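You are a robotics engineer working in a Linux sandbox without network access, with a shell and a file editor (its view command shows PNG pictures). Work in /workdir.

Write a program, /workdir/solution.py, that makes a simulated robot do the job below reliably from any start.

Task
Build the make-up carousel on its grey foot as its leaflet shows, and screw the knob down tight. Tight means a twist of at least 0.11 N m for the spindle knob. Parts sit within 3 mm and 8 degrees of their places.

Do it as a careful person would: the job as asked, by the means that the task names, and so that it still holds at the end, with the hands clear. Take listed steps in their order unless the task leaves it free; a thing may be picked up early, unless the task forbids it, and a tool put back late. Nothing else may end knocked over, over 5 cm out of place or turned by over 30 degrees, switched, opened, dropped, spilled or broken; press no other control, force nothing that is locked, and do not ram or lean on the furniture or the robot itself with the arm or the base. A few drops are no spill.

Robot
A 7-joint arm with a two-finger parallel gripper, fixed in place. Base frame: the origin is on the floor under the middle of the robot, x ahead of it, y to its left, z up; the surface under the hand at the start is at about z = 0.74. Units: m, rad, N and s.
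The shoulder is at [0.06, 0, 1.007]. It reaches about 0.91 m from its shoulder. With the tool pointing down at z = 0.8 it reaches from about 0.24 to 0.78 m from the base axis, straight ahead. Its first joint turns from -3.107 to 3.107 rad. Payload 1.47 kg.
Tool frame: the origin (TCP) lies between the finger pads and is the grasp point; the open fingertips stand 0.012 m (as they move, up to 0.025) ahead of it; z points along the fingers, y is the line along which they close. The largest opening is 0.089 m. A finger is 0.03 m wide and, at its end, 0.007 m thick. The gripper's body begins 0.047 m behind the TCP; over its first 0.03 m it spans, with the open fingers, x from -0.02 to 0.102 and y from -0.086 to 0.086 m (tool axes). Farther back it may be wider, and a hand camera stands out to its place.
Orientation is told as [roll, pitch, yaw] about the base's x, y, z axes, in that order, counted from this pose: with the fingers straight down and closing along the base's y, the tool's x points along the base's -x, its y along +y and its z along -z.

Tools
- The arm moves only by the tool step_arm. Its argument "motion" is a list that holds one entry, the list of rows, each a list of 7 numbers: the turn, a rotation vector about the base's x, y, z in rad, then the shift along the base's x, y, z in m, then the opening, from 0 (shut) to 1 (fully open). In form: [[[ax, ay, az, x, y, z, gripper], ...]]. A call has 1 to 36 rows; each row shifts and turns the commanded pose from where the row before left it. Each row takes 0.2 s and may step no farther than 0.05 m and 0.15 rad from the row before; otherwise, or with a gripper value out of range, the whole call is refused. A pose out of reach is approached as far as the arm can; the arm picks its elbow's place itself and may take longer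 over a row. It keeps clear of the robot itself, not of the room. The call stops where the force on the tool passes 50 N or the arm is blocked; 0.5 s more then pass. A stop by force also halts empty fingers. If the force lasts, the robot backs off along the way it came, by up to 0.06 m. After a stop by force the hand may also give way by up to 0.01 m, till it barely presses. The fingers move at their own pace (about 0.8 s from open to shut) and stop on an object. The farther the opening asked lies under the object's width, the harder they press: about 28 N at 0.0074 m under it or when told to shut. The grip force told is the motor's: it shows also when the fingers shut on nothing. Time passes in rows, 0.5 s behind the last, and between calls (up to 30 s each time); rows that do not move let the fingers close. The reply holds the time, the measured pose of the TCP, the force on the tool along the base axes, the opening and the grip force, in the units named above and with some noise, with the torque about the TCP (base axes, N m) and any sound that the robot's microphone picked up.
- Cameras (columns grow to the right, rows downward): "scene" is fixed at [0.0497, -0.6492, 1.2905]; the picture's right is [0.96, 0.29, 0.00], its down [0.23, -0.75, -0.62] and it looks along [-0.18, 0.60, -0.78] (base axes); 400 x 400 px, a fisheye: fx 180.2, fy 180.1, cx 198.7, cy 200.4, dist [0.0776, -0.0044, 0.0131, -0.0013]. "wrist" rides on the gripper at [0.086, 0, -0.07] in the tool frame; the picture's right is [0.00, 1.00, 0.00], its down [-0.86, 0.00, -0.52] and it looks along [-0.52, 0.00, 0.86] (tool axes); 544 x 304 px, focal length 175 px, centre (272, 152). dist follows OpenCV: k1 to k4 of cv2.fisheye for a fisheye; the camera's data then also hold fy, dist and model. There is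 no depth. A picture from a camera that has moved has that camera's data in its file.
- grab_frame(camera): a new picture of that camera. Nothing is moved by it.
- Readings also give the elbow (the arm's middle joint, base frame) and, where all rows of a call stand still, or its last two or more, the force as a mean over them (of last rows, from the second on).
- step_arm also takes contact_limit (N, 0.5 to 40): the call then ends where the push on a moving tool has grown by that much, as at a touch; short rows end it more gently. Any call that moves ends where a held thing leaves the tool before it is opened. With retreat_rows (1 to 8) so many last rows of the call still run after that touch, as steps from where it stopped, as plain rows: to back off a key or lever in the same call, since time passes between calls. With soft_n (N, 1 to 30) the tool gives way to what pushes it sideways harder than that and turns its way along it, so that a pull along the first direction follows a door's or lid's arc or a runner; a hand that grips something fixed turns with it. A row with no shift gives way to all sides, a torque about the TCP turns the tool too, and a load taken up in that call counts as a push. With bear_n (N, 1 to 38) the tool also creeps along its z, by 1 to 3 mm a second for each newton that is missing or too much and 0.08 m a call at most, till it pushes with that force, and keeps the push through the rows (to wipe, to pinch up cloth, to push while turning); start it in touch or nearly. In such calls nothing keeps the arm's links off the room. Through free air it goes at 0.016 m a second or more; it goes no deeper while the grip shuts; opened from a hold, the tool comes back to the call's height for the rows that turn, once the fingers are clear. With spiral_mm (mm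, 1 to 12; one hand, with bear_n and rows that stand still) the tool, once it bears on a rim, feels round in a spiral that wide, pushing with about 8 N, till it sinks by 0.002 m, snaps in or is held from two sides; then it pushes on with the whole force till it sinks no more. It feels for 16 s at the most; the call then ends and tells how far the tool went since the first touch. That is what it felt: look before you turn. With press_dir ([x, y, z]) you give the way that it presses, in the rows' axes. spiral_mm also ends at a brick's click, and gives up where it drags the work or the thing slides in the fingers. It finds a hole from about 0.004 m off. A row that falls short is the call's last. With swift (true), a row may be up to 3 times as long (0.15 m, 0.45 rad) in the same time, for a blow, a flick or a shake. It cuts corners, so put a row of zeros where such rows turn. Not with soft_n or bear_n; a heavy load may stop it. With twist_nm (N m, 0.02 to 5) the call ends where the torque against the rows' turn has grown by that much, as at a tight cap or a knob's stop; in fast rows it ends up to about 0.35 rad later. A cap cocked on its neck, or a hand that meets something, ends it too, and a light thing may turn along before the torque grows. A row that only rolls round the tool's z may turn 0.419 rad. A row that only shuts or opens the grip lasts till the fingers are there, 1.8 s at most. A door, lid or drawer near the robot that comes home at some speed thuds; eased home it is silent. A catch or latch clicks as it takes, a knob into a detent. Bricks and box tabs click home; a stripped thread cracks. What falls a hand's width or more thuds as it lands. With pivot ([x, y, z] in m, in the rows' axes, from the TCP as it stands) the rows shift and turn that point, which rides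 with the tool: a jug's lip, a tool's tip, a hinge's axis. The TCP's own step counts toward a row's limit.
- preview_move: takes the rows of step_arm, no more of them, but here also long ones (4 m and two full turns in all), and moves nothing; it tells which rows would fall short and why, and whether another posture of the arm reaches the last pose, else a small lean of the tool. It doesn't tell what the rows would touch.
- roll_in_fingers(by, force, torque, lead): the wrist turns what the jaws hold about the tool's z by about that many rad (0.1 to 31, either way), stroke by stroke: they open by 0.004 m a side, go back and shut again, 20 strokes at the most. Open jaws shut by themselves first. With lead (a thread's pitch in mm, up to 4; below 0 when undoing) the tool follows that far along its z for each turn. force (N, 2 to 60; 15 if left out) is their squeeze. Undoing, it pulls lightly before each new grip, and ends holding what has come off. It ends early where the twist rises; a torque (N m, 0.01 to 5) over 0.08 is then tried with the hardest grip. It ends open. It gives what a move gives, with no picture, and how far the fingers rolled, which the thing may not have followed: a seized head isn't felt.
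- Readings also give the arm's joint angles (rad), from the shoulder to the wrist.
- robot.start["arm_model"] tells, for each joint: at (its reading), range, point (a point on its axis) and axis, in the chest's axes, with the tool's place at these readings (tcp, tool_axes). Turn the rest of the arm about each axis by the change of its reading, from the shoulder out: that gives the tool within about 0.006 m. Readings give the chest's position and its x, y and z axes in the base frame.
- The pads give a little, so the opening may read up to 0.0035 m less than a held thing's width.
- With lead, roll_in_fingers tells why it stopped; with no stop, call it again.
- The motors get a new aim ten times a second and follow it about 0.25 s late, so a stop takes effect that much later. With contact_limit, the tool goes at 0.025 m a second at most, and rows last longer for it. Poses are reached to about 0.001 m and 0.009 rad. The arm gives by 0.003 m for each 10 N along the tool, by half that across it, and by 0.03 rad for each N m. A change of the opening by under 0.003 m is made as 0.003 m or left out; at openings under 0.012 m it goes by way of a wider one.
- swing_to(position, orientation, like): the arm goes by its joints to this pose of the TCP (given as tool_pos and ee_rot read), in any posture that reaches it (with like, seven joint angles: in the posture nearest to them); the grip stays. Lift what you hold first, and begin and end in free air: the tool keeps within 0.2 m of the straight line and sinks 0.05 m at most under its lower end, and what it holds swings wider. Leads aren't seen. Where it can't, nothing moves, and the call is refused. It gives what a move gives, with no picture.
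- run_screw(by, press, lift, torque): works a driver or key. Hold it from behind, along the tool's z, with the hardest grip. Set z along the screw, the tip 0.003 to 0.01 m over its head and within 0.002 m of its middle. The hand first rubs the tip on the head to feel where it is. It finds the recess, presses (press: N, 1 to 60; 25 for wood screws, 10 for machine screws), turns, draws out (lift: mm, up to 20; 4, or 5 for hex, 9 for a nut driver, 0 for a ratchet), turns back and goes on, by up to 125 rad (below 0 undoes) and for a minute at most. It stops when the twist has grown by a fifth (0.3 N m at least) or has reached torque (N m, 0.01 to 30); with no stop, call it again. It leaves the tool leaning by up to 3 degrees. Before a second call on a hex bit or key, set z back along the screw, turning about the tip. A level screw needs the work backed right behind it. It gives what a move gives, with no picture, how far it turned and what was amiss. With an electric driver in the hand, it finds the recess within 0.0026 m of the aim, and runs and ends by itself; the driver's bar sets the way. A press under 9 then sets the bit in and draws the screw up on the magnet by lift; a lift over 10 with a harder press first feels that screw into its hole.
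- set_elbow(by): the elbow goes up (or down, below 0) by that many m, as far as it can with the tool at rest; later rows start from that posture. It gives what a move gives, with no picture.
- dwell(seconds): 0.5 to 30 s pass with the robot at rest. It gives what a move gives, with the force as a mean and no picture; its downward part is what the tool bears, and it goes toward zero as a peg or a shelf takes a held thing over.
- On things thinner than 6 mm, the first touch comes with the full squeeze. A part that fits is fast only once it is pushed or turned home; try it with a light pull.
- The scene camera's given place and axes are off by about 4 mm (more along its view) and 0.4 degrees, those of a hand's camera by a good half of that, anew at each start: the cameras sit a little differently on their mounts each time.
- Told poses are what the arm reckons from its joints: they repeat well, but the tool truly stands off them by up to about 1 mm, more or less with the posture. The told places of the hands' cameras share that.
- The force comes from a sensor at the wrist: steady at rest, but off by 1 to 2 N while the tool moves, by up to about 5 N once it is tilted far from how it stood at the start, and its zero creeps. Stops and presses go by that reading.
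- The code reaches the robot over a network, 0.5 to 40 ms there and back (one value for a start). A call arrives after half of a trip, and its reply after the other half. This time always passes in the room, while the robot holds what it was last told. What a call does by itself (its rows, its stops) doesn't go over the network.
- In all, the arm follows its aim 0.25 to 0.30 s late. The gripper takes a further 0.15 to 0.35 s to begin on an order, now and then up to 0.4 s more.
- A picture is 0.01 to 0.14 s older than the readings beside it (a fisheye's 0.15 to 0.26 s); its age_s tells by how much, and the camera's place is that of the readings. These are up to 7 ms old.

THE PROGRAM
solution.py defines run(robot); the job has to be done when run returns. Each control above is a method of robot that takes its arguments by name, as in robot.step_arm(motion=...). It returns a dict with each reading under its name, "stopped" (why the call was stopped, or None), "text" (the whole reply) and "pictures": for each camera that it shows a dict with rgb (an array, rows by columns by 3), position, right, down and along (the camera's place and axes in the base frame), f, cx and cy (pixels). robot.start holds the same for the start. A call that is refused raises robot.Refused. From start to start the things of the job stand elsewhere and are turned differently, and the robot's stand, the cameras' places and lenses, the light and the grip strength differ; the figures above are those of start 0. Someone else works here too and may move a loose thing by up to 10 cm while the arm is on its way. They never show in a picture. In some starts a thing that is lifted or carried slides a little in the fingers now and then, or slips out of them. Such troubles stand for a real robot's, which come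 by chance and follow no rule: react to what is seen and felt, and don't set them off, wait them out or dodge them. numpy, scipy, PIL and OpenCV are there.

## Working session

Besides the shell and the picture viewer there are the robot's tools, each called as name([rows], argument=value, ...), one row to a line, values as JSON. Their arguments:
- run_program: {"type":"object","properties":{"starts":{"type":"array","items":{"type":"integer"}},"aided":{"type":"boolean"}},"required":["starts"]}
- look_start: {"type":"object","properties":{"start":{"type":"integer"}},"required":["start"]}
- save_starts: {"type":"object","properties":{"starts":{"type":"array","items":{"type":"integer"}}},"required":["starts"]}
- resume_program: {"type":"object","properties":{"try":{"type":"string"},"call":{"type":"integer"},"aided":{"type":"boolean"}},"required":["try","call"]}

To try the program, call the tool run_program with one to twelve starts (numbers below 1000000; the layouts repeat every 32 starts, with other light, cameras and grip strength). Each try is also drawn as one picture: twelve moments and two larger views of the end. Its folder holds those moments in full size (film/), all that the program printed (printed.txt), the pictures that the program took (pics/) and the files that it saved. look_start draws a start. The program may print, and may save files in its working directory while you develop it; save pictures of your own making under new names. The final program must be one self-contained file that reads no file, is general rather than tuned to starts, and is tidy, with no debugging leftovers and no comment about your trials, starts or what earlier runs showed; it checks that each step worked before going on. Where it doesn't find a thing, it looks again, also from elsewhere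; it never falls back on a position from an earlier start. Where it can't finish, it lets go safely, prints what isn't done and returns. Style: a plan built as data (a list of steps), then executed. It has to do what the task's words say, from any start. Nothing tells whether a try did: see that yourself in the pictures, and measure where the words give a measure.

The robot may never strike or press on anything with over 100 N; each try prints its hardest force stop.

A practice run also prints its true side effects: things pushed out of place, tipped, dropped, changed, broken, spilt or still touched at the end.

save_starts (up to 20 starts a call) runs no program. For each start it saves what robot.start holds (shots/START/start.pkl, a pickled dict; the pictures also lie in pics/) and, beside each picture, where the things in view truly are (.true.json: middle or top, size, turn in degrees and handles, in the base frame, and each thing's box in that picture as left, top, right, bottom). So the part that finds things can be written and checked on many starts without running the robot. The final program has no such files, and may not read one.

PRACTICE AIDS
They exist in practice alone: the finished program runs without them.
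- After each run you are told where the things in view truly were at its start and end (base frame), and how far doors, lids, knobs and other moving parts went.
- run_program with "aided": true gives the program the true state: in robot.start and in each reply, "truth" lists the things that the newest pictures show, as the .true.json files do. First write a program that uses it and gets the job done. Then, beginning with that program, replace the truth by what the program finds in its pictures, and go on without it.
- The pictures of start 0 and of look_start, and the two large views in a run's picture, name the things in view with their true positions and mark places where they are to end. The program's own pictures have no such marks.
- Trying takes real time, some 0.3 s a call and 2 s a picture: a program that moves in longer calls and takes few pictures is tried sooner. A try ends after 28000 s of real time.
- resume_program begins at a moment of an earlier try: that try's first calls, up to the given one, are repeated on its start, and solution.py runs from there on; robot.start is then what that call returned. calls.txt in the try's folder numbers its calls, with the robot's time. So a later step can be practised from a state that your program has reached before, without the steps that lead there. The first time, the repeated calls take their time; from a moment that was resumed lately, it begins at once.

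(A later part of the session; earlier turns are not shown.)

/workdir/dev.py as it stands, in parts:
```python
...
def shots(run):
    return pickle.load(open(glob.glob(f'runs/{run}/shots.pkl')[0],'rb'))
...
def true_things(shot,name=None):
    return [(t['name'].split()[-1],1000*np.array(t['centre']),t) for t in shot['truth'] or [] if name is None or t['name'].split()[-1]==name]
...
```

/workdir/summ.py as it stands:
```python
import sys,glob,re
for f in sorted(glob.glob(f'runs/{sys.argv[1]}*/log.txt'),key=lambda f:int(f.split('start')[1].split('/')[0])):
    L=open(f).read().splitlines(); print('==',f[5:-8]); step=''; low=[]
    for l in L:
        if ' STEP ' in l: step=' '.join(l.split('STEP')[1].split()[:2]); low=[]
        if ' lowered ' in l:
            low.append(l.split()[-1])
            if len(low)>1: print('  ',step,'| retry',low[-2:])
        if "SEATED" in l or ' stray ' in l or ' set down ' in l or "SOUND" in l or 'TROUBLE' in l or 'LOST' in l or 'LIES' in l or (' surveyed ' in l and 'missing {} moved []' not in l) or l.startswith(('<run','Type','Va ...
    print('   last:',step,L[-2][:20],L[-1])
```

run_program(starts=[332,343,344,345,346,347,348,349,350,351,352,353], aided=true)

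```text
start 332: the program ran to its end; ended at 1501 s after 814 calls; force stops 0; side effects: none; picture: runs/048_start332/film.png
truly, at the start (base frame, m): carousel foot middle [0.126, 0.463, 0.812], turned 0.0 degrees; turntable dish middle [-0.084, 0.388, 0.752], turned 1.0 degrees; grooved column middle [0.493, 0.56, 0.785], turned 27.0 degrees; dish divider middle [0.275, 0.577, 0.775], turned -78.0 degrees; dish divider middle [0.314, 0.585, 0.775], turned -78.0 degrees; dish divider middle [0.353, 0.593, 0.775], turned -78.0 degrees; dish divider middle [0.392, 0.602, 0.775], turned -78.0 degrees; cup deck middle [-0.063, 0.607, 0.748], turned -14.0 degrees; brush cup middle [0.234, 0.4, 0.762], turned 85.0 degrees; brush cup middle [0.504, 0.308, 0.762], turned 158.0 degrees; brush cup middle [0.295, 0.376, 0.762], turned -30.0 degrees; brush cup middle [0.176, 0.592, 0.762], turned 57.0 degrees; spindle collar middle [0.428, 0.441, 0.745], turned 164.0 degrees; spindle knob middle [0.076, 0.303, 0.753], turned -78.0 degrees
truly, at the end (base frame, m): turntable dish middle [0.126, 0.463, 0.78], turned -32.0 degrees; dish divider middle [0.1, 0.501, 0.802], turned 124.0 degrees; dish divider middle [0.164, 0.488, 0.802], turned 34.0 degrees; cup deck middle [0.127, 0.463, 0.865], turned -56.0 degrees; brush cup middle [0.135, 0.507, 0.864], turned -167.0 degrees; brush cup middle [0.083, 0.471, 0.864], turned -62.0 degrees; brush cup middle [0.118, 0.42, 0.864], turned 34.0 degrees; brush cup middle [0.17, 0.455, 0.864], turned -159.0 degrees; spindle collar middle [0.126, 0.463, 0.868], turned -133.0 degrees; spindle knob middle [0.126, 0.463, 0.888], turned -114.0 degrees; divider block middle [0.334, 0.589, 0.748], turned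 12.0 degrees; ball block middle [0.32, 0.31, 0.746], turned 0.0 degrees; carousel leaflet middle [0.258, 0.783, 0.873], turned 2.0 degrees

start 343: the program ran to its end; ended at 1225 s after 660 calls; force stops 0; side effects: none; picture: runs/048_start343/film.png
truly, at the start (base frame, m): carousel foot middle [0.415, 0.465, 0.812], turned 88.0 degrees; turntable dish middle [0.388, 0.669, 0.752], turned -3.0 degrees; grooved column middle [0.388, 0.081, 0.785], turned 114.0 degrees; dish divider middle [0.56, 0.318, 0.775], turned -175.0 degrees; dish divider middle [0.563, 0.278, 0.775], turned -175.0 degrees; dish divider middle [0.567, 0.239, 0.775], turned -175.0 degrees; dish divider middle [0.57, 0.199, 0.775], turned -175.0 degrees; cup deck middle [0.573, 0.638, 0.748], turned -94.0 degrees; brush cup middle [0.395, 0.329, 0.762], turned -88.0 degrees; brush cup middle [0.471, 0.232, 0.762], turned -21.0 degrees; brush cup middle [0.363, 0.163, 0.762], turned -3.0 degrees; brush cup middle [0.526, 0.129, 0.762], turned 34.0 degrees; bearing ball middle [0.476, 0.363, 0.748], turned 145.0 degrees; bearing ball middle [0.465, 0.317, 0.748], turned -167.0 degrees; bearing ball middle [0.409, 0.228, 0.748], turned -18.0 degrees; bearing ball middle [0.265, 0.463, 0.748], turned 102.0 degrees
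truly, at the end (base frame, m): turntable dish middle [0.415, 0.465, 0.78], turned -65.0 degrees; dish divider middle [0.403, 0.509, 0.802], turned 105.0 degrees; dish divider middle [0.459, 0.477, 0.802], turned 15.0 degrees; cup deck middle [0.414, 0.465, 0.865], turned -166.0 degrees; brush cup middle [0.437, 0.502, 0.864], turned 26.0 degrees; brush cup middle [0.392, 0.427, 0.864], turned 24.0 degrees; brush cup middle [0.452, 0.442, 0.864], turned -52.0 degrees; brush cup middle [0.376, 0.487, 0.864], turned -11.0 degrees; spindle collar middle [0.415, 0.465, 0.868], turned 67.0 degrees; spindle knob middle [0.415, 0.465, 0.888], turned 95.0 degrees; ball block middle [0.31, 0.28, 0.746], turned -90.0 degrees; divider block middle [0.565, 0.259, 0.748], turned -85.0 degrees; carousel leaflet middle [0.786, 0.469, 0.873], turned -85.0 degrees

start 344: the program ran to its end; ended at 1540 s after 830 calls; force stops 0; side effects: none; picture: runs/048_start344/film.png
truly, at the start (base frame, m): carousel foot middle [0.452, -0.182, 0.812], turned 91.0 degrees; turntable dish middle [0.321, 0.027, 0.752], turned -87.0 degrees; grooved column middle [0.26, -0.549, 0.785], turned 6.0 degrees; dish divider middle [0.548, -0.329, 0.775], turned 171.0 degrees; dish divider middle [0.542, -0.368, 0.775], turned 171.0 degrees; dish divider middle [0.536, -0.408, 0.775], turned 171.0 degrees; dish divider middle [0.53, -0.447, 0.775], turned 171.0 degrees; cup deck middle [0.522, 0.054, 0.748], turned -83.0 degrees; brush cup middle [0.33, -0.177, 0.762], turned -56.0 degrees; brush cup middle [0.339, -0.109, 0.762], turned -113.0 degrees; brush cup middle [0.638, -0.46, 0.762], turned -78.0 degrees; brush cup middle [0.416, -0.5, 0.762], turned 177.0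 degrees; bearing ball middle [0.593, -0.212, 0.748], turned -151.0 degrees; bearing ball middle [0.42, -0.407, 0.748], turned -105.0 degrees; spindle collar middle [0.441, -0.554, 0.745], turned -176.0 degrees; spindle knob middle [0.242, -0.173, 0.753], turned -60.0 degrees
truly, at the end (base frame, m): turntable dish middle [0.452, -0.183, 0.78], turned -116.0 degrees; dish divider middle [0.495, -0.167, 0.802], turned 21.0 degrees; dish divider middle [0.468, -0.226, 0.802], turned -71.0 degrees; dish divider middle [0.409, -0.198, 0.802], turned -161.0 degrees; cup deck middle [0.452, -0.183, 0.865], turned -70.0 degrees; brush cup middle [0.433, -0.223, 0.864], turned -171.0 degrees; brush cup middle [0.412, -0.165, 0.864], turned 120.0 degrees; brush cup middle [0.491, -0.202, 0.864], turned -63.0 degrees; brush cup middle [0.47, -0.143, 0.864], turned -53.0 degrees; spindle collar middle [0.452, -0.183, 0.868], turned -125.0 degrees; spindle knob middle [0.452, -0.183, 0.888], turned -34.0 degrees; carousel leaflet middle [0.753, -0.151, 0.873], turned -94.0 degrees; divider block middle [0.539, -0.388, 0.748], turned -99.0 degrees; ball block middle [0.26, -0.37, 0.746], turned -90.0 degrees
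truly, parts that move: light switch rocker turns from -7 (shut) to 7 (open) degrees: 7 at the start, 7 to 7 on the way, 7 at the end

start 345: the program ran to its end; ended at 1607 s after 897 calls; force stops 0; side effects: none; picture: runs/048_start345/film.png
truly, at the start (base frame, m): carousel foot middle [0.172, 0.458, 0.812], turned 2.0 degrees; turntable dish middle [-0.03, 0.371, 0.752], turned 9.0 degrees; grooved column middle [0.173, 0.581, 0.785], turned -111.0 degrees; dish divider middle [0.33, 0.557, 0.775], turned -88.0 degrees; dish divider middle [0.37, 0.558, 0.775], turned -88.0 degrees; dish divider middle [0.41, 0.56, 0.775], turned -88.0 degrees; dish divider middle [0.45, 0.561, 0.775], turned -88.0 degrees; cup deck middle [-0.02, 0.564, 0.748], turned 0.0 degrees; brush cup middle [0.186, 0.307, 0.762], turned -68.0 degrees; brush cup middle [0.544, 0.511, 0.762], turned -32.0 degrees; brush cup middle [0.356, 0.454, 0.762], turned -58.0 degrees; brush cup middle [0.513, 0.693, 0.762], turned 69.0 degrees; bearing ball middle [0.273, 0.563, 0.748], turned -29.0 degrees; bearing ball middle [0.291, 0.426, 0.748], turned 70.0 degrees; spindle collar middle [0.421, 0.433, 0.745], turned 173.0 degrees; spindle knob middle [0.364, 0.393, 0.753], turned 83.0 degrees
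truly, at the end (base frame, m): turntable dish middle [0.173, 0.458, 0.78], turned -16.0 degrees; dish divider middle [0.157, 0.501, 0.802], turned 109.0 degrees; dish divider middle [0.131, 0.44, 0.802], turned -155.0 degrees; dish divider middle [0.188, 0.415, 0.802], turned -71.0 degrees; cup deck middle [0.173, 0.458, 0.865], turned 22.0 degrees; brush cup middle [0.156, 0.417, 0.864], turned 58.0 degrees; brush cup middle [0.214, 0.441, 0.864], turned -60.0 degrees; brush cup middle [0.133, 0.475, 0.864], turned 42.0 degrees; brush cup middle [0.19, 0.498, 0.864], turned 23.0 degrees; spindle collar middle [0.172, 0.458, 0.868], turned -146.0 degrees; spindle knob middle [0.172, 0.458, 0.888], turned 96.0 degrees; carousel leaflet middle [0.223, 0.748, 0.873], turned 1.0 degrees; divider block middle [0.39, 0.559, 0.748], turned 2.0 degrees; ball block middle [0.37, 0.31, 0.746], turned 0.0 degrees

start 346: the program ran to its end; ended at 1733 s after 931 calls; force stops 0; side effects: none; picture: runs/048_start346/film.png
truly, at the start (base frame, m): carousel foot middle [0.42, -0.18, 0.812], turned -90.0 degrees; turntable dish middle [0.331, 0.036, 0.752], turned -90.0 degrees; grooved column middle [0.556, -0.541, 0.785], turned 83.0 degrees; dish divider middle [0.548, -0.334, 0.775], turned 170.0 degrees; dish divider middle [0.542, -0.374, 0.775], turned 170.0 degrees; dish divider middle [0.535, -0.413, 0.775], turned 170.0 degrees; dish divider middle [0.528, -0.453, 0.775], turned 170.0 degrees; cup deck middle [0.531, 0.038, 0.748], turned -86.0 degrees; brush cup middle [0.436, -0.288, 0.762], turned -81.0 degrees; brush cup middle [0.312, -0.1, 0.762], turned -88.0 degrees; brush cup middle [0.33, -0.571, 0.762], turned -127.0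 degrees; brush cup middle [0.379, -0.413, 0.762], turned 178.0 degrees; bearing ball middle [0.546, -0.2, 0.748], turned 59.0 degrees; bearing ball middle [0.323, -0.285, 0.748], turned -173.0 degrees; bearing ball middle [0.315, -0.238, 0.748], turned -61.0 degrees; spindle knob middle [0.531, -0.096, 0.753], turned 119.0 degrees
truly, at the end (base frame, m): carousel foot middle [0.42, -0.18, 0.812], turned -90.0 degrees; turntable dish middle [0.421, -0.18, 0.78], turned -139.0 degrees; grooved column middle [0.421, -0.18, 0.817], turned 110.0 degrees; dish divider middle [0.464, -0.165, 0.802], turned 19.0 degrees; dish divider middle [0.436, -0.223, 0.802], turned -71.0 degrees; dish divider middle [0.406, -0.137, 0.802], turned 108.0 degrees; dish divider middle [0.378, -0.195, 0.802], turned -161.0 degrees; cup deck middle [0.421, -0.18, 0.865], turned -161.0 degrees; brush cup middle [0.46, -0.199, 0.864], turned -135.0 degrees; brush cup middle [0.381, -0.161, 0.864], turned -22.0 degrees; brush cup middle [0.44, -0.141, 0.864], turned -4.0 degrees; brush cup middle [0.402, -0.22, 0.864], turned 63.0 degrees; spindle collar middle [0.42, -0.18, 0.868], turned -94.0 degrees; spindle knob middle [0.42, -0.18, 0.888], turned 27.0 degrees; carousel leaflet middle [0.725, -0.232, 0.873], turned -90.0 degrees; divider block middle [0.538, -0.393, 0.748], turned -100.0 degrees
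truly, parts that move: light switch rocker turns from -7 (shut) to 7 (open) degrees: 7 at the start, 7 to 7 on the way, 7 at the end

start 347: the program ran to its end; ended at 3747 s after 2266 calls; force stops 0; side effects: none; picture: runs/048_start347/film.png
truly, at the start (base frame, m): carousel foot middle [0.22, 0.562, 0.812], turned -94.0 degrees; turntable dish middle [0.012, 0.414, 0.752], turned -2.0 degrees; grooved column middle [0.546, 0.73, 0.785], turned 42.0 degrees; dish divider middle [0.381, 0.618, 0.775], turned -89.0 degrees; dish divider middle [0.421, 0.618, 0.775], turned -89.0 degrees; dish divider middle [0.461, 0.619, 0.775], turned -89.0 degrees; dish divider middle [0.501, 0.62, 0.775], turned -89.0 degrees; cup deck middle [0.035, 0.607, 0.748], turned -98.0 degrees; brush cup middle [0.417, 0.418, 0.762], turned 42.0 degrees; brush cup middle [0.501, 0.428, 0.762], turned -69.0 degrees; brush cup middle [0.297, 0.677, 0.762], turned -178.0 degrees; brush cup middle [0.562, 0.506, 0.762], turned 149.0 degrees; bearing ball middle [0.161, 0.338, 0.748], turned 80.0 degrees; bearing ball middle [0.216, 0.395, 0.748], turned 169.0 degrees; bearing ball middle [0.162, 0.431, 0.748], turned -150.0 degrees; bearing ball middle [0.373, 0.513, 0.748], turned 29.0 degrees
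truly, at the end (base frame, m): carousel foot middle [0.22, 0.562, 0.812], turned -94.0 degrees; turntable dish middle [0.22, 0.563, 0.78], turned -22.0 degrees; dish divider middle [0.381, 0.618, 0.775], turned -89.0 degrees; dish divider middle [0.421, 0.618, 0.775], turned -89.0 degrees; dish divider middle [0.461, 0.619, 0.775], turned -89.0 degrees; dish divider middle [0.501, 0.62, 0.775], turned -89.0 degrees; cup deck middle [0.035, 0.607, 0.748], turned -98.0 degrees; brush cup middle [0.417, 0.418, 0.762], turned 42.0 degrees; brush cup middle [0.501, 0.428, 0.762], turned -69.0 degrees; brush cup middle [0.426, 0.527, 0.762], turned -120.0 degrees; brush cup middle [0.562, 0.506, 0.762], turned 149.0 degrees; spindle collar middle [0.585, 0.636, 0.745], turned -175.0 degrees; spindle knob middle [0.335, 0.454, 0.753], turned 130.0 degrees; divider block middle [0.441, 0.619, 0.748], turned 1.0 degrees; carousel leaflet middle [0.266, 0.84, 0.873], turned -8.0 degrees; ball block middle [0.42, 0.36, 0.746], turned 0.0 degrees
gave up, as no column is to be seen
not done: column over the spindle
not done: divider 1 into its groove
not done: divider 2 into its groove
not done: divider 3 into its groove
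not done: divider 4 into its groove
not done: deck onto the column
not done: collar over the spindle
not done: knob onto the spindle
not done: screw the knob down tight
not done: cup 1 into its hole
not done: cup 2 into its hole
not done: cup 3 into its hole
not done: cup 4 into its hole

start 348: the program ran to its end; ended at 1202 s after 659 calls; force stops 0; side effects: none; picture: runs/048_start348/film.png
truly, at the start (base frame, m): carousel foot middle [0.167, 0.519, 0.812], turned -94.0 degrees; turntable dish middle [-0.031, 0.436, 0.752], turned 2.0 degrees; grooved column middle [0.334, 0.507, 0.785], turned -35.0 degrees; dish divider middle [0.335, 0.616, 0.775], turned -92.0 degrees; dish divider middle [0.375, 0.614, 0.775], turned -92.0 degrees; dish divider middle [0.415, 0.613, 0.775], turned -92.0 degrees; dish divider middle [0.455, 0.612, 0.775], turned -92.0 degrees; cup deck middle [-0.039, 0.63, 0.748], turned -179.0 degrees; brush cup middle [0.333, 0.42, 0.762], turned 64.0 degrees; brush cup middle [0.417, 0.439, 0.762], turned -131.0 degrees; brush cup middle [0.252, 0.643, 0.762], turned -70.0 degrees; brush cup middle [0.514, 0.517, 0.762], turned 122.0 degrees; bearing ball middle [0.271, 0.572, 0.748], turned 139.0 degrees; bearing ball middle [0.533, 0.598, 0.748], turned 61.0 degrees; bearing ball middle [0.459, 0.528, 0.748], turned -8.0 degrees; bearing ball middle [0.539, 0.335, 0.748], turned -45.0 degrees
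truly, at the end (base frame, m): turntable dish middle [0.168, 0.52, 0.78], turned -18.0 degrees; dish divider middle [0.145, 0.56, 0.802], turned 119.0 degrees; dish divider middle [0.207, 0.543, 0.802], turned 30.0 degrees; cup deck middle [0.168, 0.52, 0.865], turned 120.0 degrees; brush cup middle [0.125, 0.532, 0.864], turned 167.0 degrees; brush cup middle [0.156, 0.478, 0.864], turned -104.0 degrees; brush cup middle [0.21, 0.508, 0.864], turned -84.0 degrees; brush cup middle [0.179, 0.562, 0.864], turned 138.0 degrees; spindle collar middle [0.167, 0.52, 0.868], turned -7.0 degrees; spindle knob middle [0.168, 0.519, 0.888], turned 56.0 degrees; divider block middle [0.395, 0.614, 0.748], turned -2.0 degrees; carousel leaflet middle [0.248, 0.847, 0.873], turned -6.0 degrees; ball block middle [0.37, 0.36, 0.746], turned 0.0 degrees

start 349: the program ran to its end; ended at 1169 s after 647 calls; force stops 0; side effects: none; picture: runs/048_start349/film.png
truly, at the start (base frame, m): carousel foot middle [0.535, 0.162, 0.812], turned -50.0 degrees; turntable dish middle [0.326, 0.25, 0.752], turned 157.0 degrees; grooved column middle [0.682, -0.054, 0.785], turned 141.0 degrees; dish divider middle [0.701, 0.121, 0.775], turned -134.0 degrees; dish divider middle [0.73, 0.094, 0.775], turned -134.0 degrees; dish divider middle [0.759, 0.066, 0.775], turned -134.0 degrees; dish divider middle [0.788, 0.039, 0.775], turned -134.0 degrees; cup deck middle [0.475, 0.382, 0.748], turned -47.0 degrees; brush cup middle [0.892, -0.017, 0.762], turned -127.0 degrees; brush cup middle [0.694, -0.221, 0.762], turned -104.0 degrees; brush cup middle [0.822, -0.14, 0.762], turned 174.0 degrees; brush cup middle [0.738, 0.205, 0.762], turned -39.0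 degrees; bearing ball middle [0.45, 0.078, 0.748], turned -161.0 degrees; bearing ball middle [0.613, -0.009, 0.748], turned 145.0 degrees; bearing ball middle [0.657, 0.041, 0.748], turned -20.0 degrees; bearing ball middle [0.452, 0.017, 0.748], turned 180.0 degrees
truly, at the end (base frame, m): carousel foot middle [0.535, 0.163, 0.812], turned -50.0 degrees; turntable dish middle [0.535, 0.163, 0.78], turned 137.0 degrees; grooved column middle [0.535, 0.163, 0.817], turned 162.0 degrees; dish divider middle [0.55, 0.206, 0.802], turned 71.0 degrees; dish divider middle [0.492, 0.178, 0.802], turned 161.0 degrees; dish divider middle [0.52, 0.12, 0.802], turned -110.0 degrees; cup deck middle [0.535, 0.163, 0.865], turned -19.0 degrees; brush cup middle [0.574, 0.182, 0.864], turned -90.0 degrees; brush cup middle [0.516, 0.203, 0.864], turned -153.0 degrees; brush cup middle [0.555, 0.124, 0.864], turned 122.0 degrees; brush cup middle [0.495, 0.144, 0.864], turned 100.0 degrees; spindle collar middle [0.535, 0.163, 0.868], turned -177.0 degrees; spindle knob middle [0.535, 0.163, 0.888], turned 43.0 degrees; divider block middle [0.745, 0.08, 0.748], turned -44.0 degrees; ball block middle [0.587, -0.078, 0.746], turned -45.0 degrees; carousel leaflet middle [0.808, 0.351, 0.873], turned -40.0 degrees

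start 350: the program ran to its end; ended at 1247 s after 691 calls; force stops 0; side effects: none; picture: runs/048_start350/film.png
truly, at the start (base frame, m): carousel foot middle [0.213, 0.453, 0.812], turned -1.0 degrees; turntable dish middle [-0.022, 0.385, 0.752], turned 5.0 degrees; grooved column middle [0.344, 0.441, 0.785], turned -2.0 degrees; dish divider middle [0.344, 0.56, 0.775], turned -90.0 degrees; dish divider middle [0.384, 0.56, 0.775], turned -90.0 degrees; dish divider middle [0.424, 0.56, 0.775], turned -90.0 degrees; dish divider middle [0.464, 0.56, 0.775], turned -90.0 degrees; cup deck middle [0.024, 0.571, 0.748], turned 5.0 degrees; brush cup middle [0.14, 0.619, 0.762], turned -104.0 degrees; brush cup middle [0.127, 0.326, 0.762], turned -103.0 degrees; brush cup middle [0.55, 0.415, 0.762], turned -86.0 degrees; brush cup middle [0.452, 0.687, 0.762], turned -169.0 degrees; bearing ball middle [0.547, 0.463, 0.748], turned -6.0 degrees; bearing ball middle [0.498, 0.43, 0.748], turned -53.0 degrees; bearing ball middle [0.451, 0.452, 0.748], turned 111.0 degrees; bearing ball middle [0.546, 0.299, 0.748], turned -96.0 degrees
truly, at the end (base frame, m): turntable dish middle [0.213, 0.453, 0.78], turned -23.0 degrees; dish divider middle [0.19, 0.494, 0.802], turned 120.0 degrees; dish divider middle [0.253, 0.476, 0.802], turned 30.0 degrees; cup deck middle [0.213, 0.453, 0.865], turned -60.0 degrees; brush cup middle [0.255, 0.441, 0.864], turned -180.0 degrees; brush cup middle [0.201, 0.411, 0.864], turned -139.0 degrees; brush cup middle [0.171, 0.464, 0.864], turned 30.0 degrees; brush cup middle [0.225, 0.496, 0.864], turned -150.0 degrees; spindle collar middle [0.213, 0.453, 0.868], turned 15.0 degrees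; spindle knob middle [0.213, 0.453, 0.888], turned 102.0 degrees; ball block middle [0.37, 0.31, 0.746], turned 0.0 degrees; divider block middle [0.403, 0.56, 0.748], turned 0.0 degrees; carousel leaflet middle [0.156, 0.773, 0.873], turned -1.0 degrees

start 351: the program ran to its end; ended at 1397 s after 770 calls; force stops 0; side effects: none; picture: runs/048_start351/film.png
truly, at the start (base frame, m): carousel foot middle [0.28, 0.47, 0.812], turned 0.0 degrees; turntable dish middle [0.077, 0.344, 0.752], turned -95.0 degrees; grooved column middle [0.717, 0.477, 0.785], turned 169.0 degrees; dish divider middle [0.442, 0.567, 0.775], turned -91.0 degrees; dish divider middle [0.482, 0.566, 0.775], turned -91.0 degrees; dish divider middle [0.522, 0.565, 0.775], turned -91.0 degrees; dish divider middle [0.562, 0.564, 0.775], turned -91.0 degrees; cup deck middle [0.109, 0.554, 0.748], turned 4.0 degrees; brush cup middle [0.53, 0.468, 0.762], turned -29.0 degrees; brush cup middle [0.287, 0.293, 0.762], turned 79.0 degrees; brush cup middle [0.608, 0.663, 0.762], turned 178.0 degrees; brush cup middle [0.648, 0.541, 0.762], turned 2.0 degrees; bearing ball middle [0.301, 0.342, 0.748], turned -3.0 degrees; bearing ball middle [0.49, 0.396, 0.748], turned -59.0 degrees; bearing ball middle [0.329, 0.574, 0.748], turned -134.0 degrees; bearing ball middle [0.381, 0.545, 0.748], turned 89.0 degrees
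truly, at the end (base frame, m): turntable dish middle [0.28, 0.471, 0.78], turned -111.0 degrees; dish divider middle [0.26, 0.512, 0.802], turned 116.0 degrees; dish divider middle [0.321, 0.491, 0.802], turned 26.0 degrees; dish divider middle [0.239, 0.45, 0.802], turned -154.0 degrees; cup deck middle [0.28, 0.471, 0.865], turned 27.0 degrees; brush cup middle [0.238, 0.484, 0.864], turned -88.0 degrees; brush cup middle [0.267, 0.429, 0.864], turned 108.0 degrees; brush cup middle [0.294, 0.513, 0.864], turned 114.0 degrees; brush cup middle [0.322, 0.457, 0.864], turned -78.0 degrees; spindle collar middle [0.28, 0.47, 0.868], turned -133.0 degrees; spindle knob middle [0.28, 0.47, 0.888], turned -99.0 degrees; divider block middle [0.502, 0.565, 0.748], turned -1.0 degrees; carousel leaflet middle [0.198, 0.792, 0.873], turned -15.0 degrees; ball block middle [0.47, 0.31, 0.746], turned 0.0 degrees

start 352: the program ran to its end; ended at 1346 s after 747 calls; force stops 0; side effects: none; picture: runs/048_start352/film.png
truly, at the start (base frame, m): carousel foot middle [0.451, -0.114, 0.812], turned -179.0 degrees; turntable dish middle [0.329, 0.072, 0.752], turned -173.0 degrees; grooved column middle [0.469, -0.54, 0.785], turned 91.0 degrees; dish divider middle [0.515, -0.335, 0.775], turned -180.0 degrees; dish divider middle [0.515, -0.375, 0.775], turned -180.0 degrees; dish divider middle [0.515, -0.415, 0.775], turned -180.0 degrees; dish divider middle [0.515, -0.455, 0.775], turned -180.0 degrees; cup deck middle [0.519, 0.053, 0.748], turned -92.0 degrees; brush cup middle [0.445, -0.262, 0.762], turned -164.0 degrees; brush cup middle [0.286, -0.587, 0.762], turned 48.0 degrees; brush cup middle [0.554, -0.221, 0.762],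 turned 180.0 degrees; brush cup middle [0.421, -0.358, 0.762], turned -134.0 degrees; bearing ball middle [0.294, -0.1, 0.748], turned -92.0 degrees; bearing ball middle [0.389, -0.462, 0.748], turned -108.0 degrees; bearing ball middle [0.29, -0.155, 0.748], turned -34.0 degrees; bearing ball middle [0.368, -0.405, 0.748], turned 172.0 degrees
truly, at the end (base frame, m): turntable dish middle [0.452, -0.115, 0.78], turned 154.0 degrees; dish divider middle [0.493, -0.096, 0.802], turned 25.0 degrees; dish divider middle [0.47, -0.156, 0.802], turned -67.0 degrees; dish divider middle [0.41, -0.133, 0.802], turned -156.0 degrees; cup deck middle [0.452, -0.115, 0.865], turned -157.0 degrees; brush cup middle [0.436, -0.156, 0.864], turned 146.0 degrees; brush cup middle [0.412, -0.099, 0.864], turned 108.0 degrees; brush cup middle [0.494, -0.131, 0.864], turned -158.0 degrees; brush cup middle [0.469, -0.074, 0.864], turned -20.0 degrees; spindle collar middle [0.451, -0.114, 0.868], turned -94.0 degrees; spindle knob middle [0.451, -0.114, 0.888], turned 24.0 degrees; carousel leaflet middle [0.736, -0.101, 0.873], turned -86.0 degrees; divider block middle [0.515, -0.395, 0.748], turned -90.0 degrees

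start 353: the program ran to its end; ended at 1550 s after 838 calls; force stops 0; side effects: none; picture: runs/048_start353/film.png
truly, at the start (base frame, m): carousel foot middle [0.476, -0.125, 0.812], turned 177.0 degrees; turntable dish middle [0.329, 0.084, 0.752], turned -96.0 degrees; grooved column middle [0.332, -0.39, 0.785], turned 163.0 degrees; dish divider middle [0.515, -0.285, 0.775], turned 180.0 degrees; dish divider middle [0.515, -0.325, 0.775], turned 180.0 degrees; dish divider middle [0.515, -0.365, 0.775], turned 180.0 degrees; dish divider middle [0.515, -0.405, 0.775], turned 180.0 degrees; cup deck middle [0.538, 0.071, 0.748], turned -89.0 degrees; brush cup middle [0.325, -0.072, 0.762], turned 3.0 degrees; brush cup middle [0.342, -0.301, 0.762], turned -125.0 degrees; brush cup middle [0.42, -0.324, 0.762], turned 84.0 degrees; brush cup middle [0.285, -0.576, 0.762], turned 122.0 degrees; bearing ball middle [0.212, -0.342, 0.748], turned -31.0 degrees; bearing ball middle [0.313, -0.118, 0.748], turned 133.0 degrees; bearing ball middle [0.362, -0.134, 0.748], turned -63.0 degrees; bearing ball middle [0.316, -0.48, 0.748], turned 58.0 degrees
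truly, at the end (base frame, m): turntable dish middle [0.477, -0.125, 0.78], turned -132.0 degrees; dish divider middle [0.517, -0.103, 0.802], turned 28.0 degrees; dish divider middle [0.499, -0.165, 0.802], turned -61.0 degrees; dish divider middle [0.437, -0.147, 0.802], turned -151.0 degrees; cup deck middle [0.476, -0.124, 0.865], turned -152.0 degrees; brush cup middle [0.464, -0.166, 0.864], turned -120.0 degrees; brush cup middle [0.519, -0.137, 0.864], turned -15.0 degrees; brush cup middle [0.489, -0.082, 0.864], turned 27.0 degrees; brush cup middle [0.434, -0.112, 0.864], turned -176.0 degrees; spindle collar middle [0.477, -0.125, 0.868], turned -175.0 degrees; spindle knob middle [0.477, -0.125, 0.888], turned -28.0 degrees; carousel leaflet middle [0.744, -0.122, 0.873], turned -96.0 degrees; divider block middle [0.515, -0.345, 0.748], turned -90.0 degrees; ball block middle [0.26, -0.32, 0.746], turned -90.0 degrees
```

```bash
cd /workdir && python summ.py 048 | grep -v "cup . | retry\|SEATED ball" | awk '/== 048_start347/{s=1} /== 048_start348/{s=0} !s' | cut -c1-165; grep -h " lift " runs/048*/log.txt | awk '{printf "%s ", $5}'
```

```text
== 048_start332
   divider 4 | [706 #80 c429] set down divider [548. 422. 740.] | err [384. -66. -32.] mytilt 0 yaw 11 tilt 0
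   divider 4 | [706 #80 c429] TROUBLE the divider does not go in || []
   divider 4 | retry ['19.20', '0.60']
   cup 3 | [1284 #130 c682] TROUBLE the cup is not where it was || []
   cup 3 | [1326 #136 c708] stray cup [ 94.6  612.88 740.  ] 0.71 [ 91.67 616.28 783.  ] | err [-0.4 -0.1  0.5] mytilt 0 yaw 0 tilt 0
   last: cup 4 [1497 #160 c804] car cpu 151
== 048_start343
   last: cup 4 [1220 #125 c659] car cpu 74
== 048_start344
   divider 4 | retry ['104.30', '84.30']
   divider 4 | [685 #85 c432] TROUBLE the divider is not in the fingers || []
   divider 4 | [685 #86 c433] LOST divider [-14.31  -0.04  81.17] [ 405.9  -201.8   933.07] 
   divider 4 | [709 #89 c447] UNSEATED divider 3  | err [  7.6   1.5 -11. ] mytilt 0 yaw 1 tilt 22
   divider 4 | [766 #100 c481] surveyed missing {'divider': 1} moved [] carousel [ 451.52 -182.32  740.  ]
   divider 4 | [806 #103 c493] UNSEATED divider 3  | err [  7.5   1.4 -11. ] mytilt 0 yaw 1 tilt 22
   divider 4 | [843 #106 c506] stray divider [ 776.94 -371.81  885.47] 0.20 [ 791.41 -334.35  863.  ] | err [ 314.2 -118.    79.8] mytilt 97 yaw 55 tilt 0
   divider 4 | [864 #109 c519] stray divider [ 387.   -207.92  791.77] 0.42 [ 403.41 -206.35  818.  ] | err [ 6.7  2.8 -2.4] mytilt 51 yaw 2 tilt 22
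   divider 4 | [886 #112 c532] stray divider [ 790.42 -317.22  944.92] 0.09 [ 735.41 -338.35  893.  ] | err [ 295.4 -108.2  138.6] mytilt 98 yaw 6 tilt 0
   divider 4 | [922 #115 c549] set down divider [ 320. -584.  740.] | err [-150. -359.  -32.] mytilt 0 yaw -99 tilt 0
   divider 4 | retry ['84.30', '-0.10']
   last: cup 4 [1537 #166 c828] car cpu 131
== 048_start345
   divider 3 | [639 #78 c406] SEATED divider 3  | err [-0.3 -1.  -0. ] mytilt 0 yaw 1 tilt 0
   deck onto | [718 #87 c454] TROUBLE stopped in row 10: the held thing left the tool; the commanded pose is now the measured one || ['stopped in row 10: the held th
   deck onto | [718 #88 c455] LOST deck [  0.27 -66.92  32.22] [119.1  482.4  921.05] 
   deck onto | [762 #94 c482] stray deck [ 28.3  511.89 740.  ] 0.71 [-19.83 498.03 748.  ] | err [ 0.3 -0.1  0. ] mytilt 0 yaw -0 tilt 0
   cup 3 | [1265 #139 c698] TROUBLE stopped in row 5: the held thing left the tool; the commanded pose is now the measured one || ['stopped in row 5: the held thing 
   cup 3 | [1265 #140 c699] LOST cup [-7.57 -0.09 51.29] [543.2  507.8  811.75] 
   cup 3 | [1308 #146 c725] stray cup [545.83 512.45 740.  ] 0.74 [544.04 506.76 778.  ] | err [-0.2 -0.5  0.5] mytilt 0 yaw 0 tilt 0
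   cup 3 | [1398 #160 c771] TROUBLE stopped in row 5: the held thing left the tool; the commanded pose is now the measured one || ['stopped in row 5: the held thing 
   cup 3 | [1398 #161 c772] LOST cup [ 8.22  0.09 51.57] [545.8  509.   812.65] 
   cup 3 | [1438 #167 c798] stray cup [545.95 512.18 740.  ] 0.78 [541.53 507.58 778.  ] | err [-0.   0.2  0.5] mytilt 0 yaw 0 tilt 0
   last: cup 4 [1604 #190 c888] car cpu 194
== 048_start346
   make room | [112 #18 c69] set down cup [ 410. -500.  740.] | err [ 31.  -87.    0.5] mytilt 0 yaw 0 tilt 0
   cup 2 | [1149 #115 c611] TROUBLE stopped in row 5: the held thing left the tool; the commanded pose is now the measured one || ['stopped in row 5: the held thing 
   cup 2 | [1149 #116 c612] LOST cup [ 0.16  0.04 48.89] [ 420.7  -453.9   859.89] 
   cup 2 | [1197 #122 c641] stray cup [ 410.17 -445.19  758.98] 0.59 [ 412.74 -430.13  753.  ] | err [-0.6  0.4  1.1] mytilt 90 yaw 0 tilt 90
   cup 4 | [1393 #148 c745] TROUBLE stopped in row 3: the held thing left the tool; the commanded pose is now the measured one || ['stopped in row 3: the held thing 
   cup 4 | [1393 #149 c746] LOST cup [17.87  0.07 42.81] [ 426.9  -405.5   816.49] 
   cup 4 | [1439 #155 c773] stray cup [ 403.56 -375.1   785.12] 0.61 [ 397.07 -376.25  743.  ]
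   cup 4 | [1542 #169 c825] set down cup [ 401.24 -408.51  760.25] | err [-14.  -53.   -2.7] mytilt 90 yaw 0 tilt 180
   cup 4 | [1542 #169 c825] TROUBLE the cup is only half turned over || []
   cup 4 | [1584 #175 c851] stray cup [ 407.73 -412.62  759.08] 0.61 [ 390. -436.  743.] | err [ 0.4 -0.1  1.1] mytilt 90 yaw 0 tilt 90
   cup 4 | [1688 #189 c903] set down cup [ 386. -450.  740.] | err [-10.  -18.    4.5] mytilt 0 yaw 0 tilt 90
   last: cup 4 [1730 #195 c930] car cpu 248
== 048_start348
   last: cup 4 [1198 #127 c657] car cpu 74
== 048_start349
   last: cup 4 [1165 #124 c646] car cpu 74
== 048_start350
   divider 3 | [633 #78 c405] SEATED divider 3  | err [ 0.4  0.5 -0. ] mytilt 0 yaw -0 tilt 0
   last: cup 4 [1243 #130 c689] car cpu 77
== 048_start351
   cup 4 | [1200 #126 c659] TROUBLE the cup is not where it was || []
   cup 4 | [1248 #132 c687] stray cup [657.19 603.94 740.  ] 0.61 [668.76 607.09 758.  ] | err [ 1.2 -0.1  0.5] mytilt 0 yaw 0 tilt 0
   cup 4 | [1351 #146 c739] set down cup [534. 428. 740.] | err [-123.  -175.    -0.5] mytilt 0 yaw 0 tilt 0
   last: cup 4 [1393 #152 c767] car cpu 141
== 048_start352
   make room | [120 #18 c70] set down collar [ 382. -578.  740.] | err [-191. -460.    0.] mytilt 0 yaw 0 tilt 0
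   divider 3 | [636 #78 c403] UNSEATED divider 1  | err [0.1 0.2 0. ] mytilt 0 yaw -0 tilt 0
   divider 3 | [658 #81 c415] SEATED divider 3  | err [0.1 0.2 0. ] mytilt 0 yaw -0 tilt 0
   divider 4 | [740 #90 c466] SEATED divider 3  | err [ 0.6 -0.3  0. ] mytilt 0 yaw 1 tilt 0
   collar over | retry ['18.10', '8.20']
   collar over | retry ['8.20', '18.30']
   collar over | retry ['18.30', '7.60']
   collar over | retry ['7.60', '8.00']
   collar over | retry ['8.00', '9.00']
   collar over | retry ['9.00', '-0.40']
   last: cup 4 [1341 #139 c746] car cpu 78
== 048_start353
   column over | [470 #60 c299] SEATED column 3  | err [-0.2  0.2  0.5] mytilt 0 yaw 0 tilt 0
   cup 1 | [1074 #106 c571] TROUBLE stopped in row 9: the held thing left the tool; the commanded pose is now the measured one || ['stopped in row 9: the held thing 
   cup 1 | [1074 #107 c572] LOST cup [-0.48  0.25 49.14] [ 391.8  -256.2   861.04] 
   cup 1 | [1120 #113 c599] stray cup [ 377.55 -232.54  758.89] 0.50 [ 379.47 -220.39  758.  ] | err [-0.   0.3  1.1] mytilt 89 yaw 0 tilt 90
   cup 1 | [1228 #127 c650] set down cup [ 393.5  -408.78  759.15] | err [-46.  -96.   -2.9] mytilt 90 yaw 0 tilt 0
   cup 1 | [1228 #127 c650] TROUBLE the cup is only half turned over || []
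   cup 1 | [1271 #133 c677] stray cup [ 395.77 -413.56  759.63] 0.50 [ 370. -432.  748.] | err [0.3 0.2 1.4] mytilt 91 yaw 0 tilt 90
   cup 4 | [1504 #165 c809] set down cup [ 372. -438.  740.] | err [ -4.  -13.    4.5] mytilt 0 yaw 0 tilt 90
   last: cup 4 [1546 #171 c837] car cpu 186
0.26 2.24 0.27 -0.15 -0.21 -0.21 0.65 -0.09 -0.50 -0.14 0.51 0.34 
```

```bash
cd /workdir && awk '/STEP column/{p=1} p' runs/048_start347/log.txt | grep -v refused | sed 's/ r\[[^]]*\]//' | cut -c1-160 | head -30; head -8 runs/048_start347/log.txt | cut -c1-170
```

```text
[424 #57 c275] STEP column over the spindle
[432 #58 c279] sight column [546.57 730.19 740.  ] 0.46 | err [0.6 0.2 0.5] mytilt 0 yaw -1 tilt 0
[434 #59 c281] sight column [546.4 730.2 740. ] 0.44 | err [0.4 0.2 0.5] mytilt 0 yaw -0 tilt 0
[440 #60 c285] gripped column [-66.81   0.24  51.71] 0.54 | err [0.6 0.3 0.5] mytilt 0 yaw -0 tilt 0
[442 #60 c286] seat cost 0.68
[443 #60 c287] TROUBLE stopped in row 3: the held thing left the tool; the commanded pose is now the measured one || ['stopped in row 3: the held thing left the
[443 #61 c288] LOST column [-66.81   0.24  51.71] [544.5  724.8  867.09] r[-1.926, -1.387, -1.019] 
[487 #67 c314] stray column [440.5  655.59 765.7 ] 0.06 [478.15 654.08 743.  ] | err [   2.6 -190.4   -0.4] mytilt 94 yaw -31 tilt 90
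[510 #70 c326] stray column [506.13 592.14 759.97] 0.07 [438.15 654.08 748.  ] | err [   6.1 -188.1   -1.1] mytilt 88 yaw 38 tilt 90
[532 #73 c338] stray column [430.   616.24 759.93] 0.09 [486.15 614.08 743.  ] | err [   3.1 -193.9   -1.2] mytilt 88 yaw 12 tilt 90
[571 #84 c372] surveyed missing {'column': 1} moved [] carousel [220.43 562.91 740.  ]
[620 #89 c397] stray column [518.82 648.78 759.59] 0.13 [478.15 650.08 743.  ] | err [   3.  -177.7    3.2] mytilt 82 yaw 20 tilt 90
[709 #89 c465] TROUBLE no column is to be seen || ['out of reach, approached as far as the arm can: row 3 (row 3: the arm is stretched; short by 0.035 m and 0.0
[757 #95 c494] stray column [382.76 638.91 760.  ] 0.09 [482.15 626.08 748.  ] | err [ -43.7 -176.1   -2.6] mytilt 90 yaw 10 tilt 90
[782 #98 c507] stray column [439.55 659.19 761.02] 0.05 [442.15 646.08 768.  ] | err [   0.7 -187.9   -2.6] mytilt 91 yaw -36 tilt 90
[804 #101 c520] stray column [403.56 616.08 761.98] 0.05 [446.15 606.08 758.  ] | err [ -23.  -200.1   -2.1] mytilt 91 yaw 6 tilt 90
[848 #112 c554] surveyed missing {'column': 1} moved [] carousel [220.56 562.9  740.  ]
[897 #118 c580] stray column [474.5  641.58 759.82] 0.08 [482.15 626.08 753.  ] | err [ -42.9 -178.1   -2.8] mytilt 89 yaw 12 tilt 90
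[922 #121 c593] stray column [435.92 657.7  760.04] 0.05 [442.15 646.08 763.  ] | err [  -0.9 -187.2   -3. ] mytilt 90 yaw -31 tilt 90
[944 #124 c606] stray column [430.5  614.22 759.89] 0.07 [514.15 650.08 743.  ] | err [   3.5 -207.7   -0.6] mytilt 87 yaw -3 tilt 90
[967 #127 c619] stray column [429.95 609.15 765.07] 0.09 [484.56 602.9  758.  ] | err [   3.3 -205.3   -0.7] mytilt 93 yaw 7 tilt 90
[989 #130 c632] stray column [405.36 616.04 764.39] 0.05 [440.56 606.9  758.  ] | err [ -21.2 -199.5   -1. ] mytilt 93 yaw 5 tilt 90
[1012 #133 c644] stray column [491.99 645.75 759.89] 0.13 [400.56 606.9  758.  ] | err [ -25.5 -171.2   -1.8] mytilt 88 yaw -26 tilt 90
[1012 #133 c644] TROUBLE no column is to be seen || []
[1060 #139 c673] stray column [382.82 643.56 760.12] 0.10 [482.15 630.08 758.  ] | err [ -43.7 -171.7   -3. ] mytilt 90 yaw 9 tilt 90
[1083 #142 c685] stray column [507.66 598.16 760.  ] 0.06 [442.15 646.08 763.  ] | err [   1.2 -188.1   -2.5] mytilt 89 yaw -33 tilt 90
[1107 #145 c699] stray column [494.8  612.35 759.99] 0.05 [446.15 606.08 758.  ] | err [ -22.7 -202.8   -1.8] mytilt 88 yaw 6 tilt 90
[1151 #156 c733] surveyed missing {'column': 1} moved [] carousel [220.51 562.82 740.  ]
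[1204 #162 c759] stray column [519.97 640.64 760.79] 0.10 [478.15 650.08 743.  ] | err [   2.5 -175.9   -2.7] mytilt 91 yaw 9 tilt 90
[1230 #165 c773] stray column [501.73 598.5  759.85] 0.07 [438.15 646.08 763.  ] | err [  -2.7 -185.6   -2.6] mytilt 89 yaw -36 tilt 90
[0 #0 c1] STEP find the foot
[4 #1 c5] STEP find the parts
   refused swing_to [-0.15  0.32  1.07] it found no way there; nothing moved
[41 #12 c38] surveyed missing {} moved [] carousel [221.3  561.72 740.  ] r[-0.0, -0.0, 0.472]
[81 #15 c52] lift -0.21
[81 #15 c52] carousel [220.55 562.27 740.  ] r[-0.0, -0.0, 0.46] 0.62 | err [ 0.5  0.3 -0. ] mytilt 0 yaw 0 tilt 0
[81 #15 c52] STEP make room round the foot
[94 #16 c57] sight cup [297.6  677.46 740.  ] r[-0.0, 0.0, 0.019] 0.71 | err [0.6 0.5 0.5] mytilt 0 yaw 0 tilt 0
```

```bash
cd /workdir && python - <<'EOF'
import dev,numpy as np
S=dev.shots('048_start347')['shots']
for k in range(58,100):
    for n,c,t in dev.true_things(S[k],'column'): print(k,c.round(),t['tilt'],t['yaw'],end=' | ')
EOF
echo; cat show.py; python show.py 048_start347 60 61 62 63 64 80 81 82
```

```text
58 [546. 730. 785.] 0 42.0 | 59 [546. 730. 785.] 0 42.0 | 60 [546. 730. 785.] 0 42.0 | 61 [505. 812. 760.] 90 172.0 | 62 [472. 816. 763.] 90 172.0 | 63 [472. 816. 763.] 90 172.0 | 64 [472. 816. 763.] 90 172.0 | 65 [472. 816. 763.] 90 172.0 | 66 [472. 816. 763.] 90 172.0 | 67 [472. 816. 763.] 90 172.0 | 68 [472. 816. 763.] 90 172.0 | 69 [472. 816. 763.] 90 172.0 | 70 [472. 816. 763.] 90 172.0 | 71 [472. 816. 763.] 90 172.0 | 72 [472. 816. 763.] 90 172.0 | 73 [472. 816. 763.] 90 172.0 | 74 [472. 816. 763.] 90 172.0 | 75 [472. 816. 763.] 90 172.0 | 76 [472. 816. 763.] 90 172.0 | 77 [472. 816. 763.] 90 172.0 | 78 [472. 816. 763.] 90 172.0 | 79 [472. 816. 763.] 90 172.0 | 80 [472. 816. 763.]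 90 172.0 | 81 [472. 816. 763.] 90 172.0 | 82 [472. 816. 763.] 90 172.0 | 83 [472. 816. 763.] 90 172.0 | 84 [472. 816. 763.] 90 172.0 | 85 [472. 816. 763.] 90 172.0 | 86 [472. 816. 763.] 90 172.0 | 87 [472. 816. 763.] 90 172.0 | 88 [472. 816. 763.] 90 172.0 | 89 [472. 816. 763.] 90 172.0 | 90 [472. 816. 763.] 90 172.0 | 91 [472. 816. 763.] 90 172.0 | 92 [472. 816. 763.] 90 172.0 | 93 [472. 816. 763.] 90 172.0 | 94 [472. 816. 763.] 90 172.0 | 95 [472. 816. 763.] 90 172.0 | 96 [472. 816. 763.] 90 172.0 | 97 [472. 816. 763.] 90 172.0 | 98 [472. 816. 763.] 90 172.0 | 99 [472. 816. 763.] 90 172.0 | 
import dev,sys,numpy as np,cv2
S=dev.shots(sys.argv[1])['shots']; ks=[int(k) for k in sys.argv[2:]]; ims=[]
for k in ks:
    im=S[k]['pic']['rgb'][...,::-1].copy(); cv2.putText(im,str(k),(3,14),0,.5,(0,0,255)); ims.append(im)
dev.sheet(ims,min(3,len(ims)) if len(ims)!=4 else 2,'v/a.png',1 if len(ims)>4 else 1.4)
```

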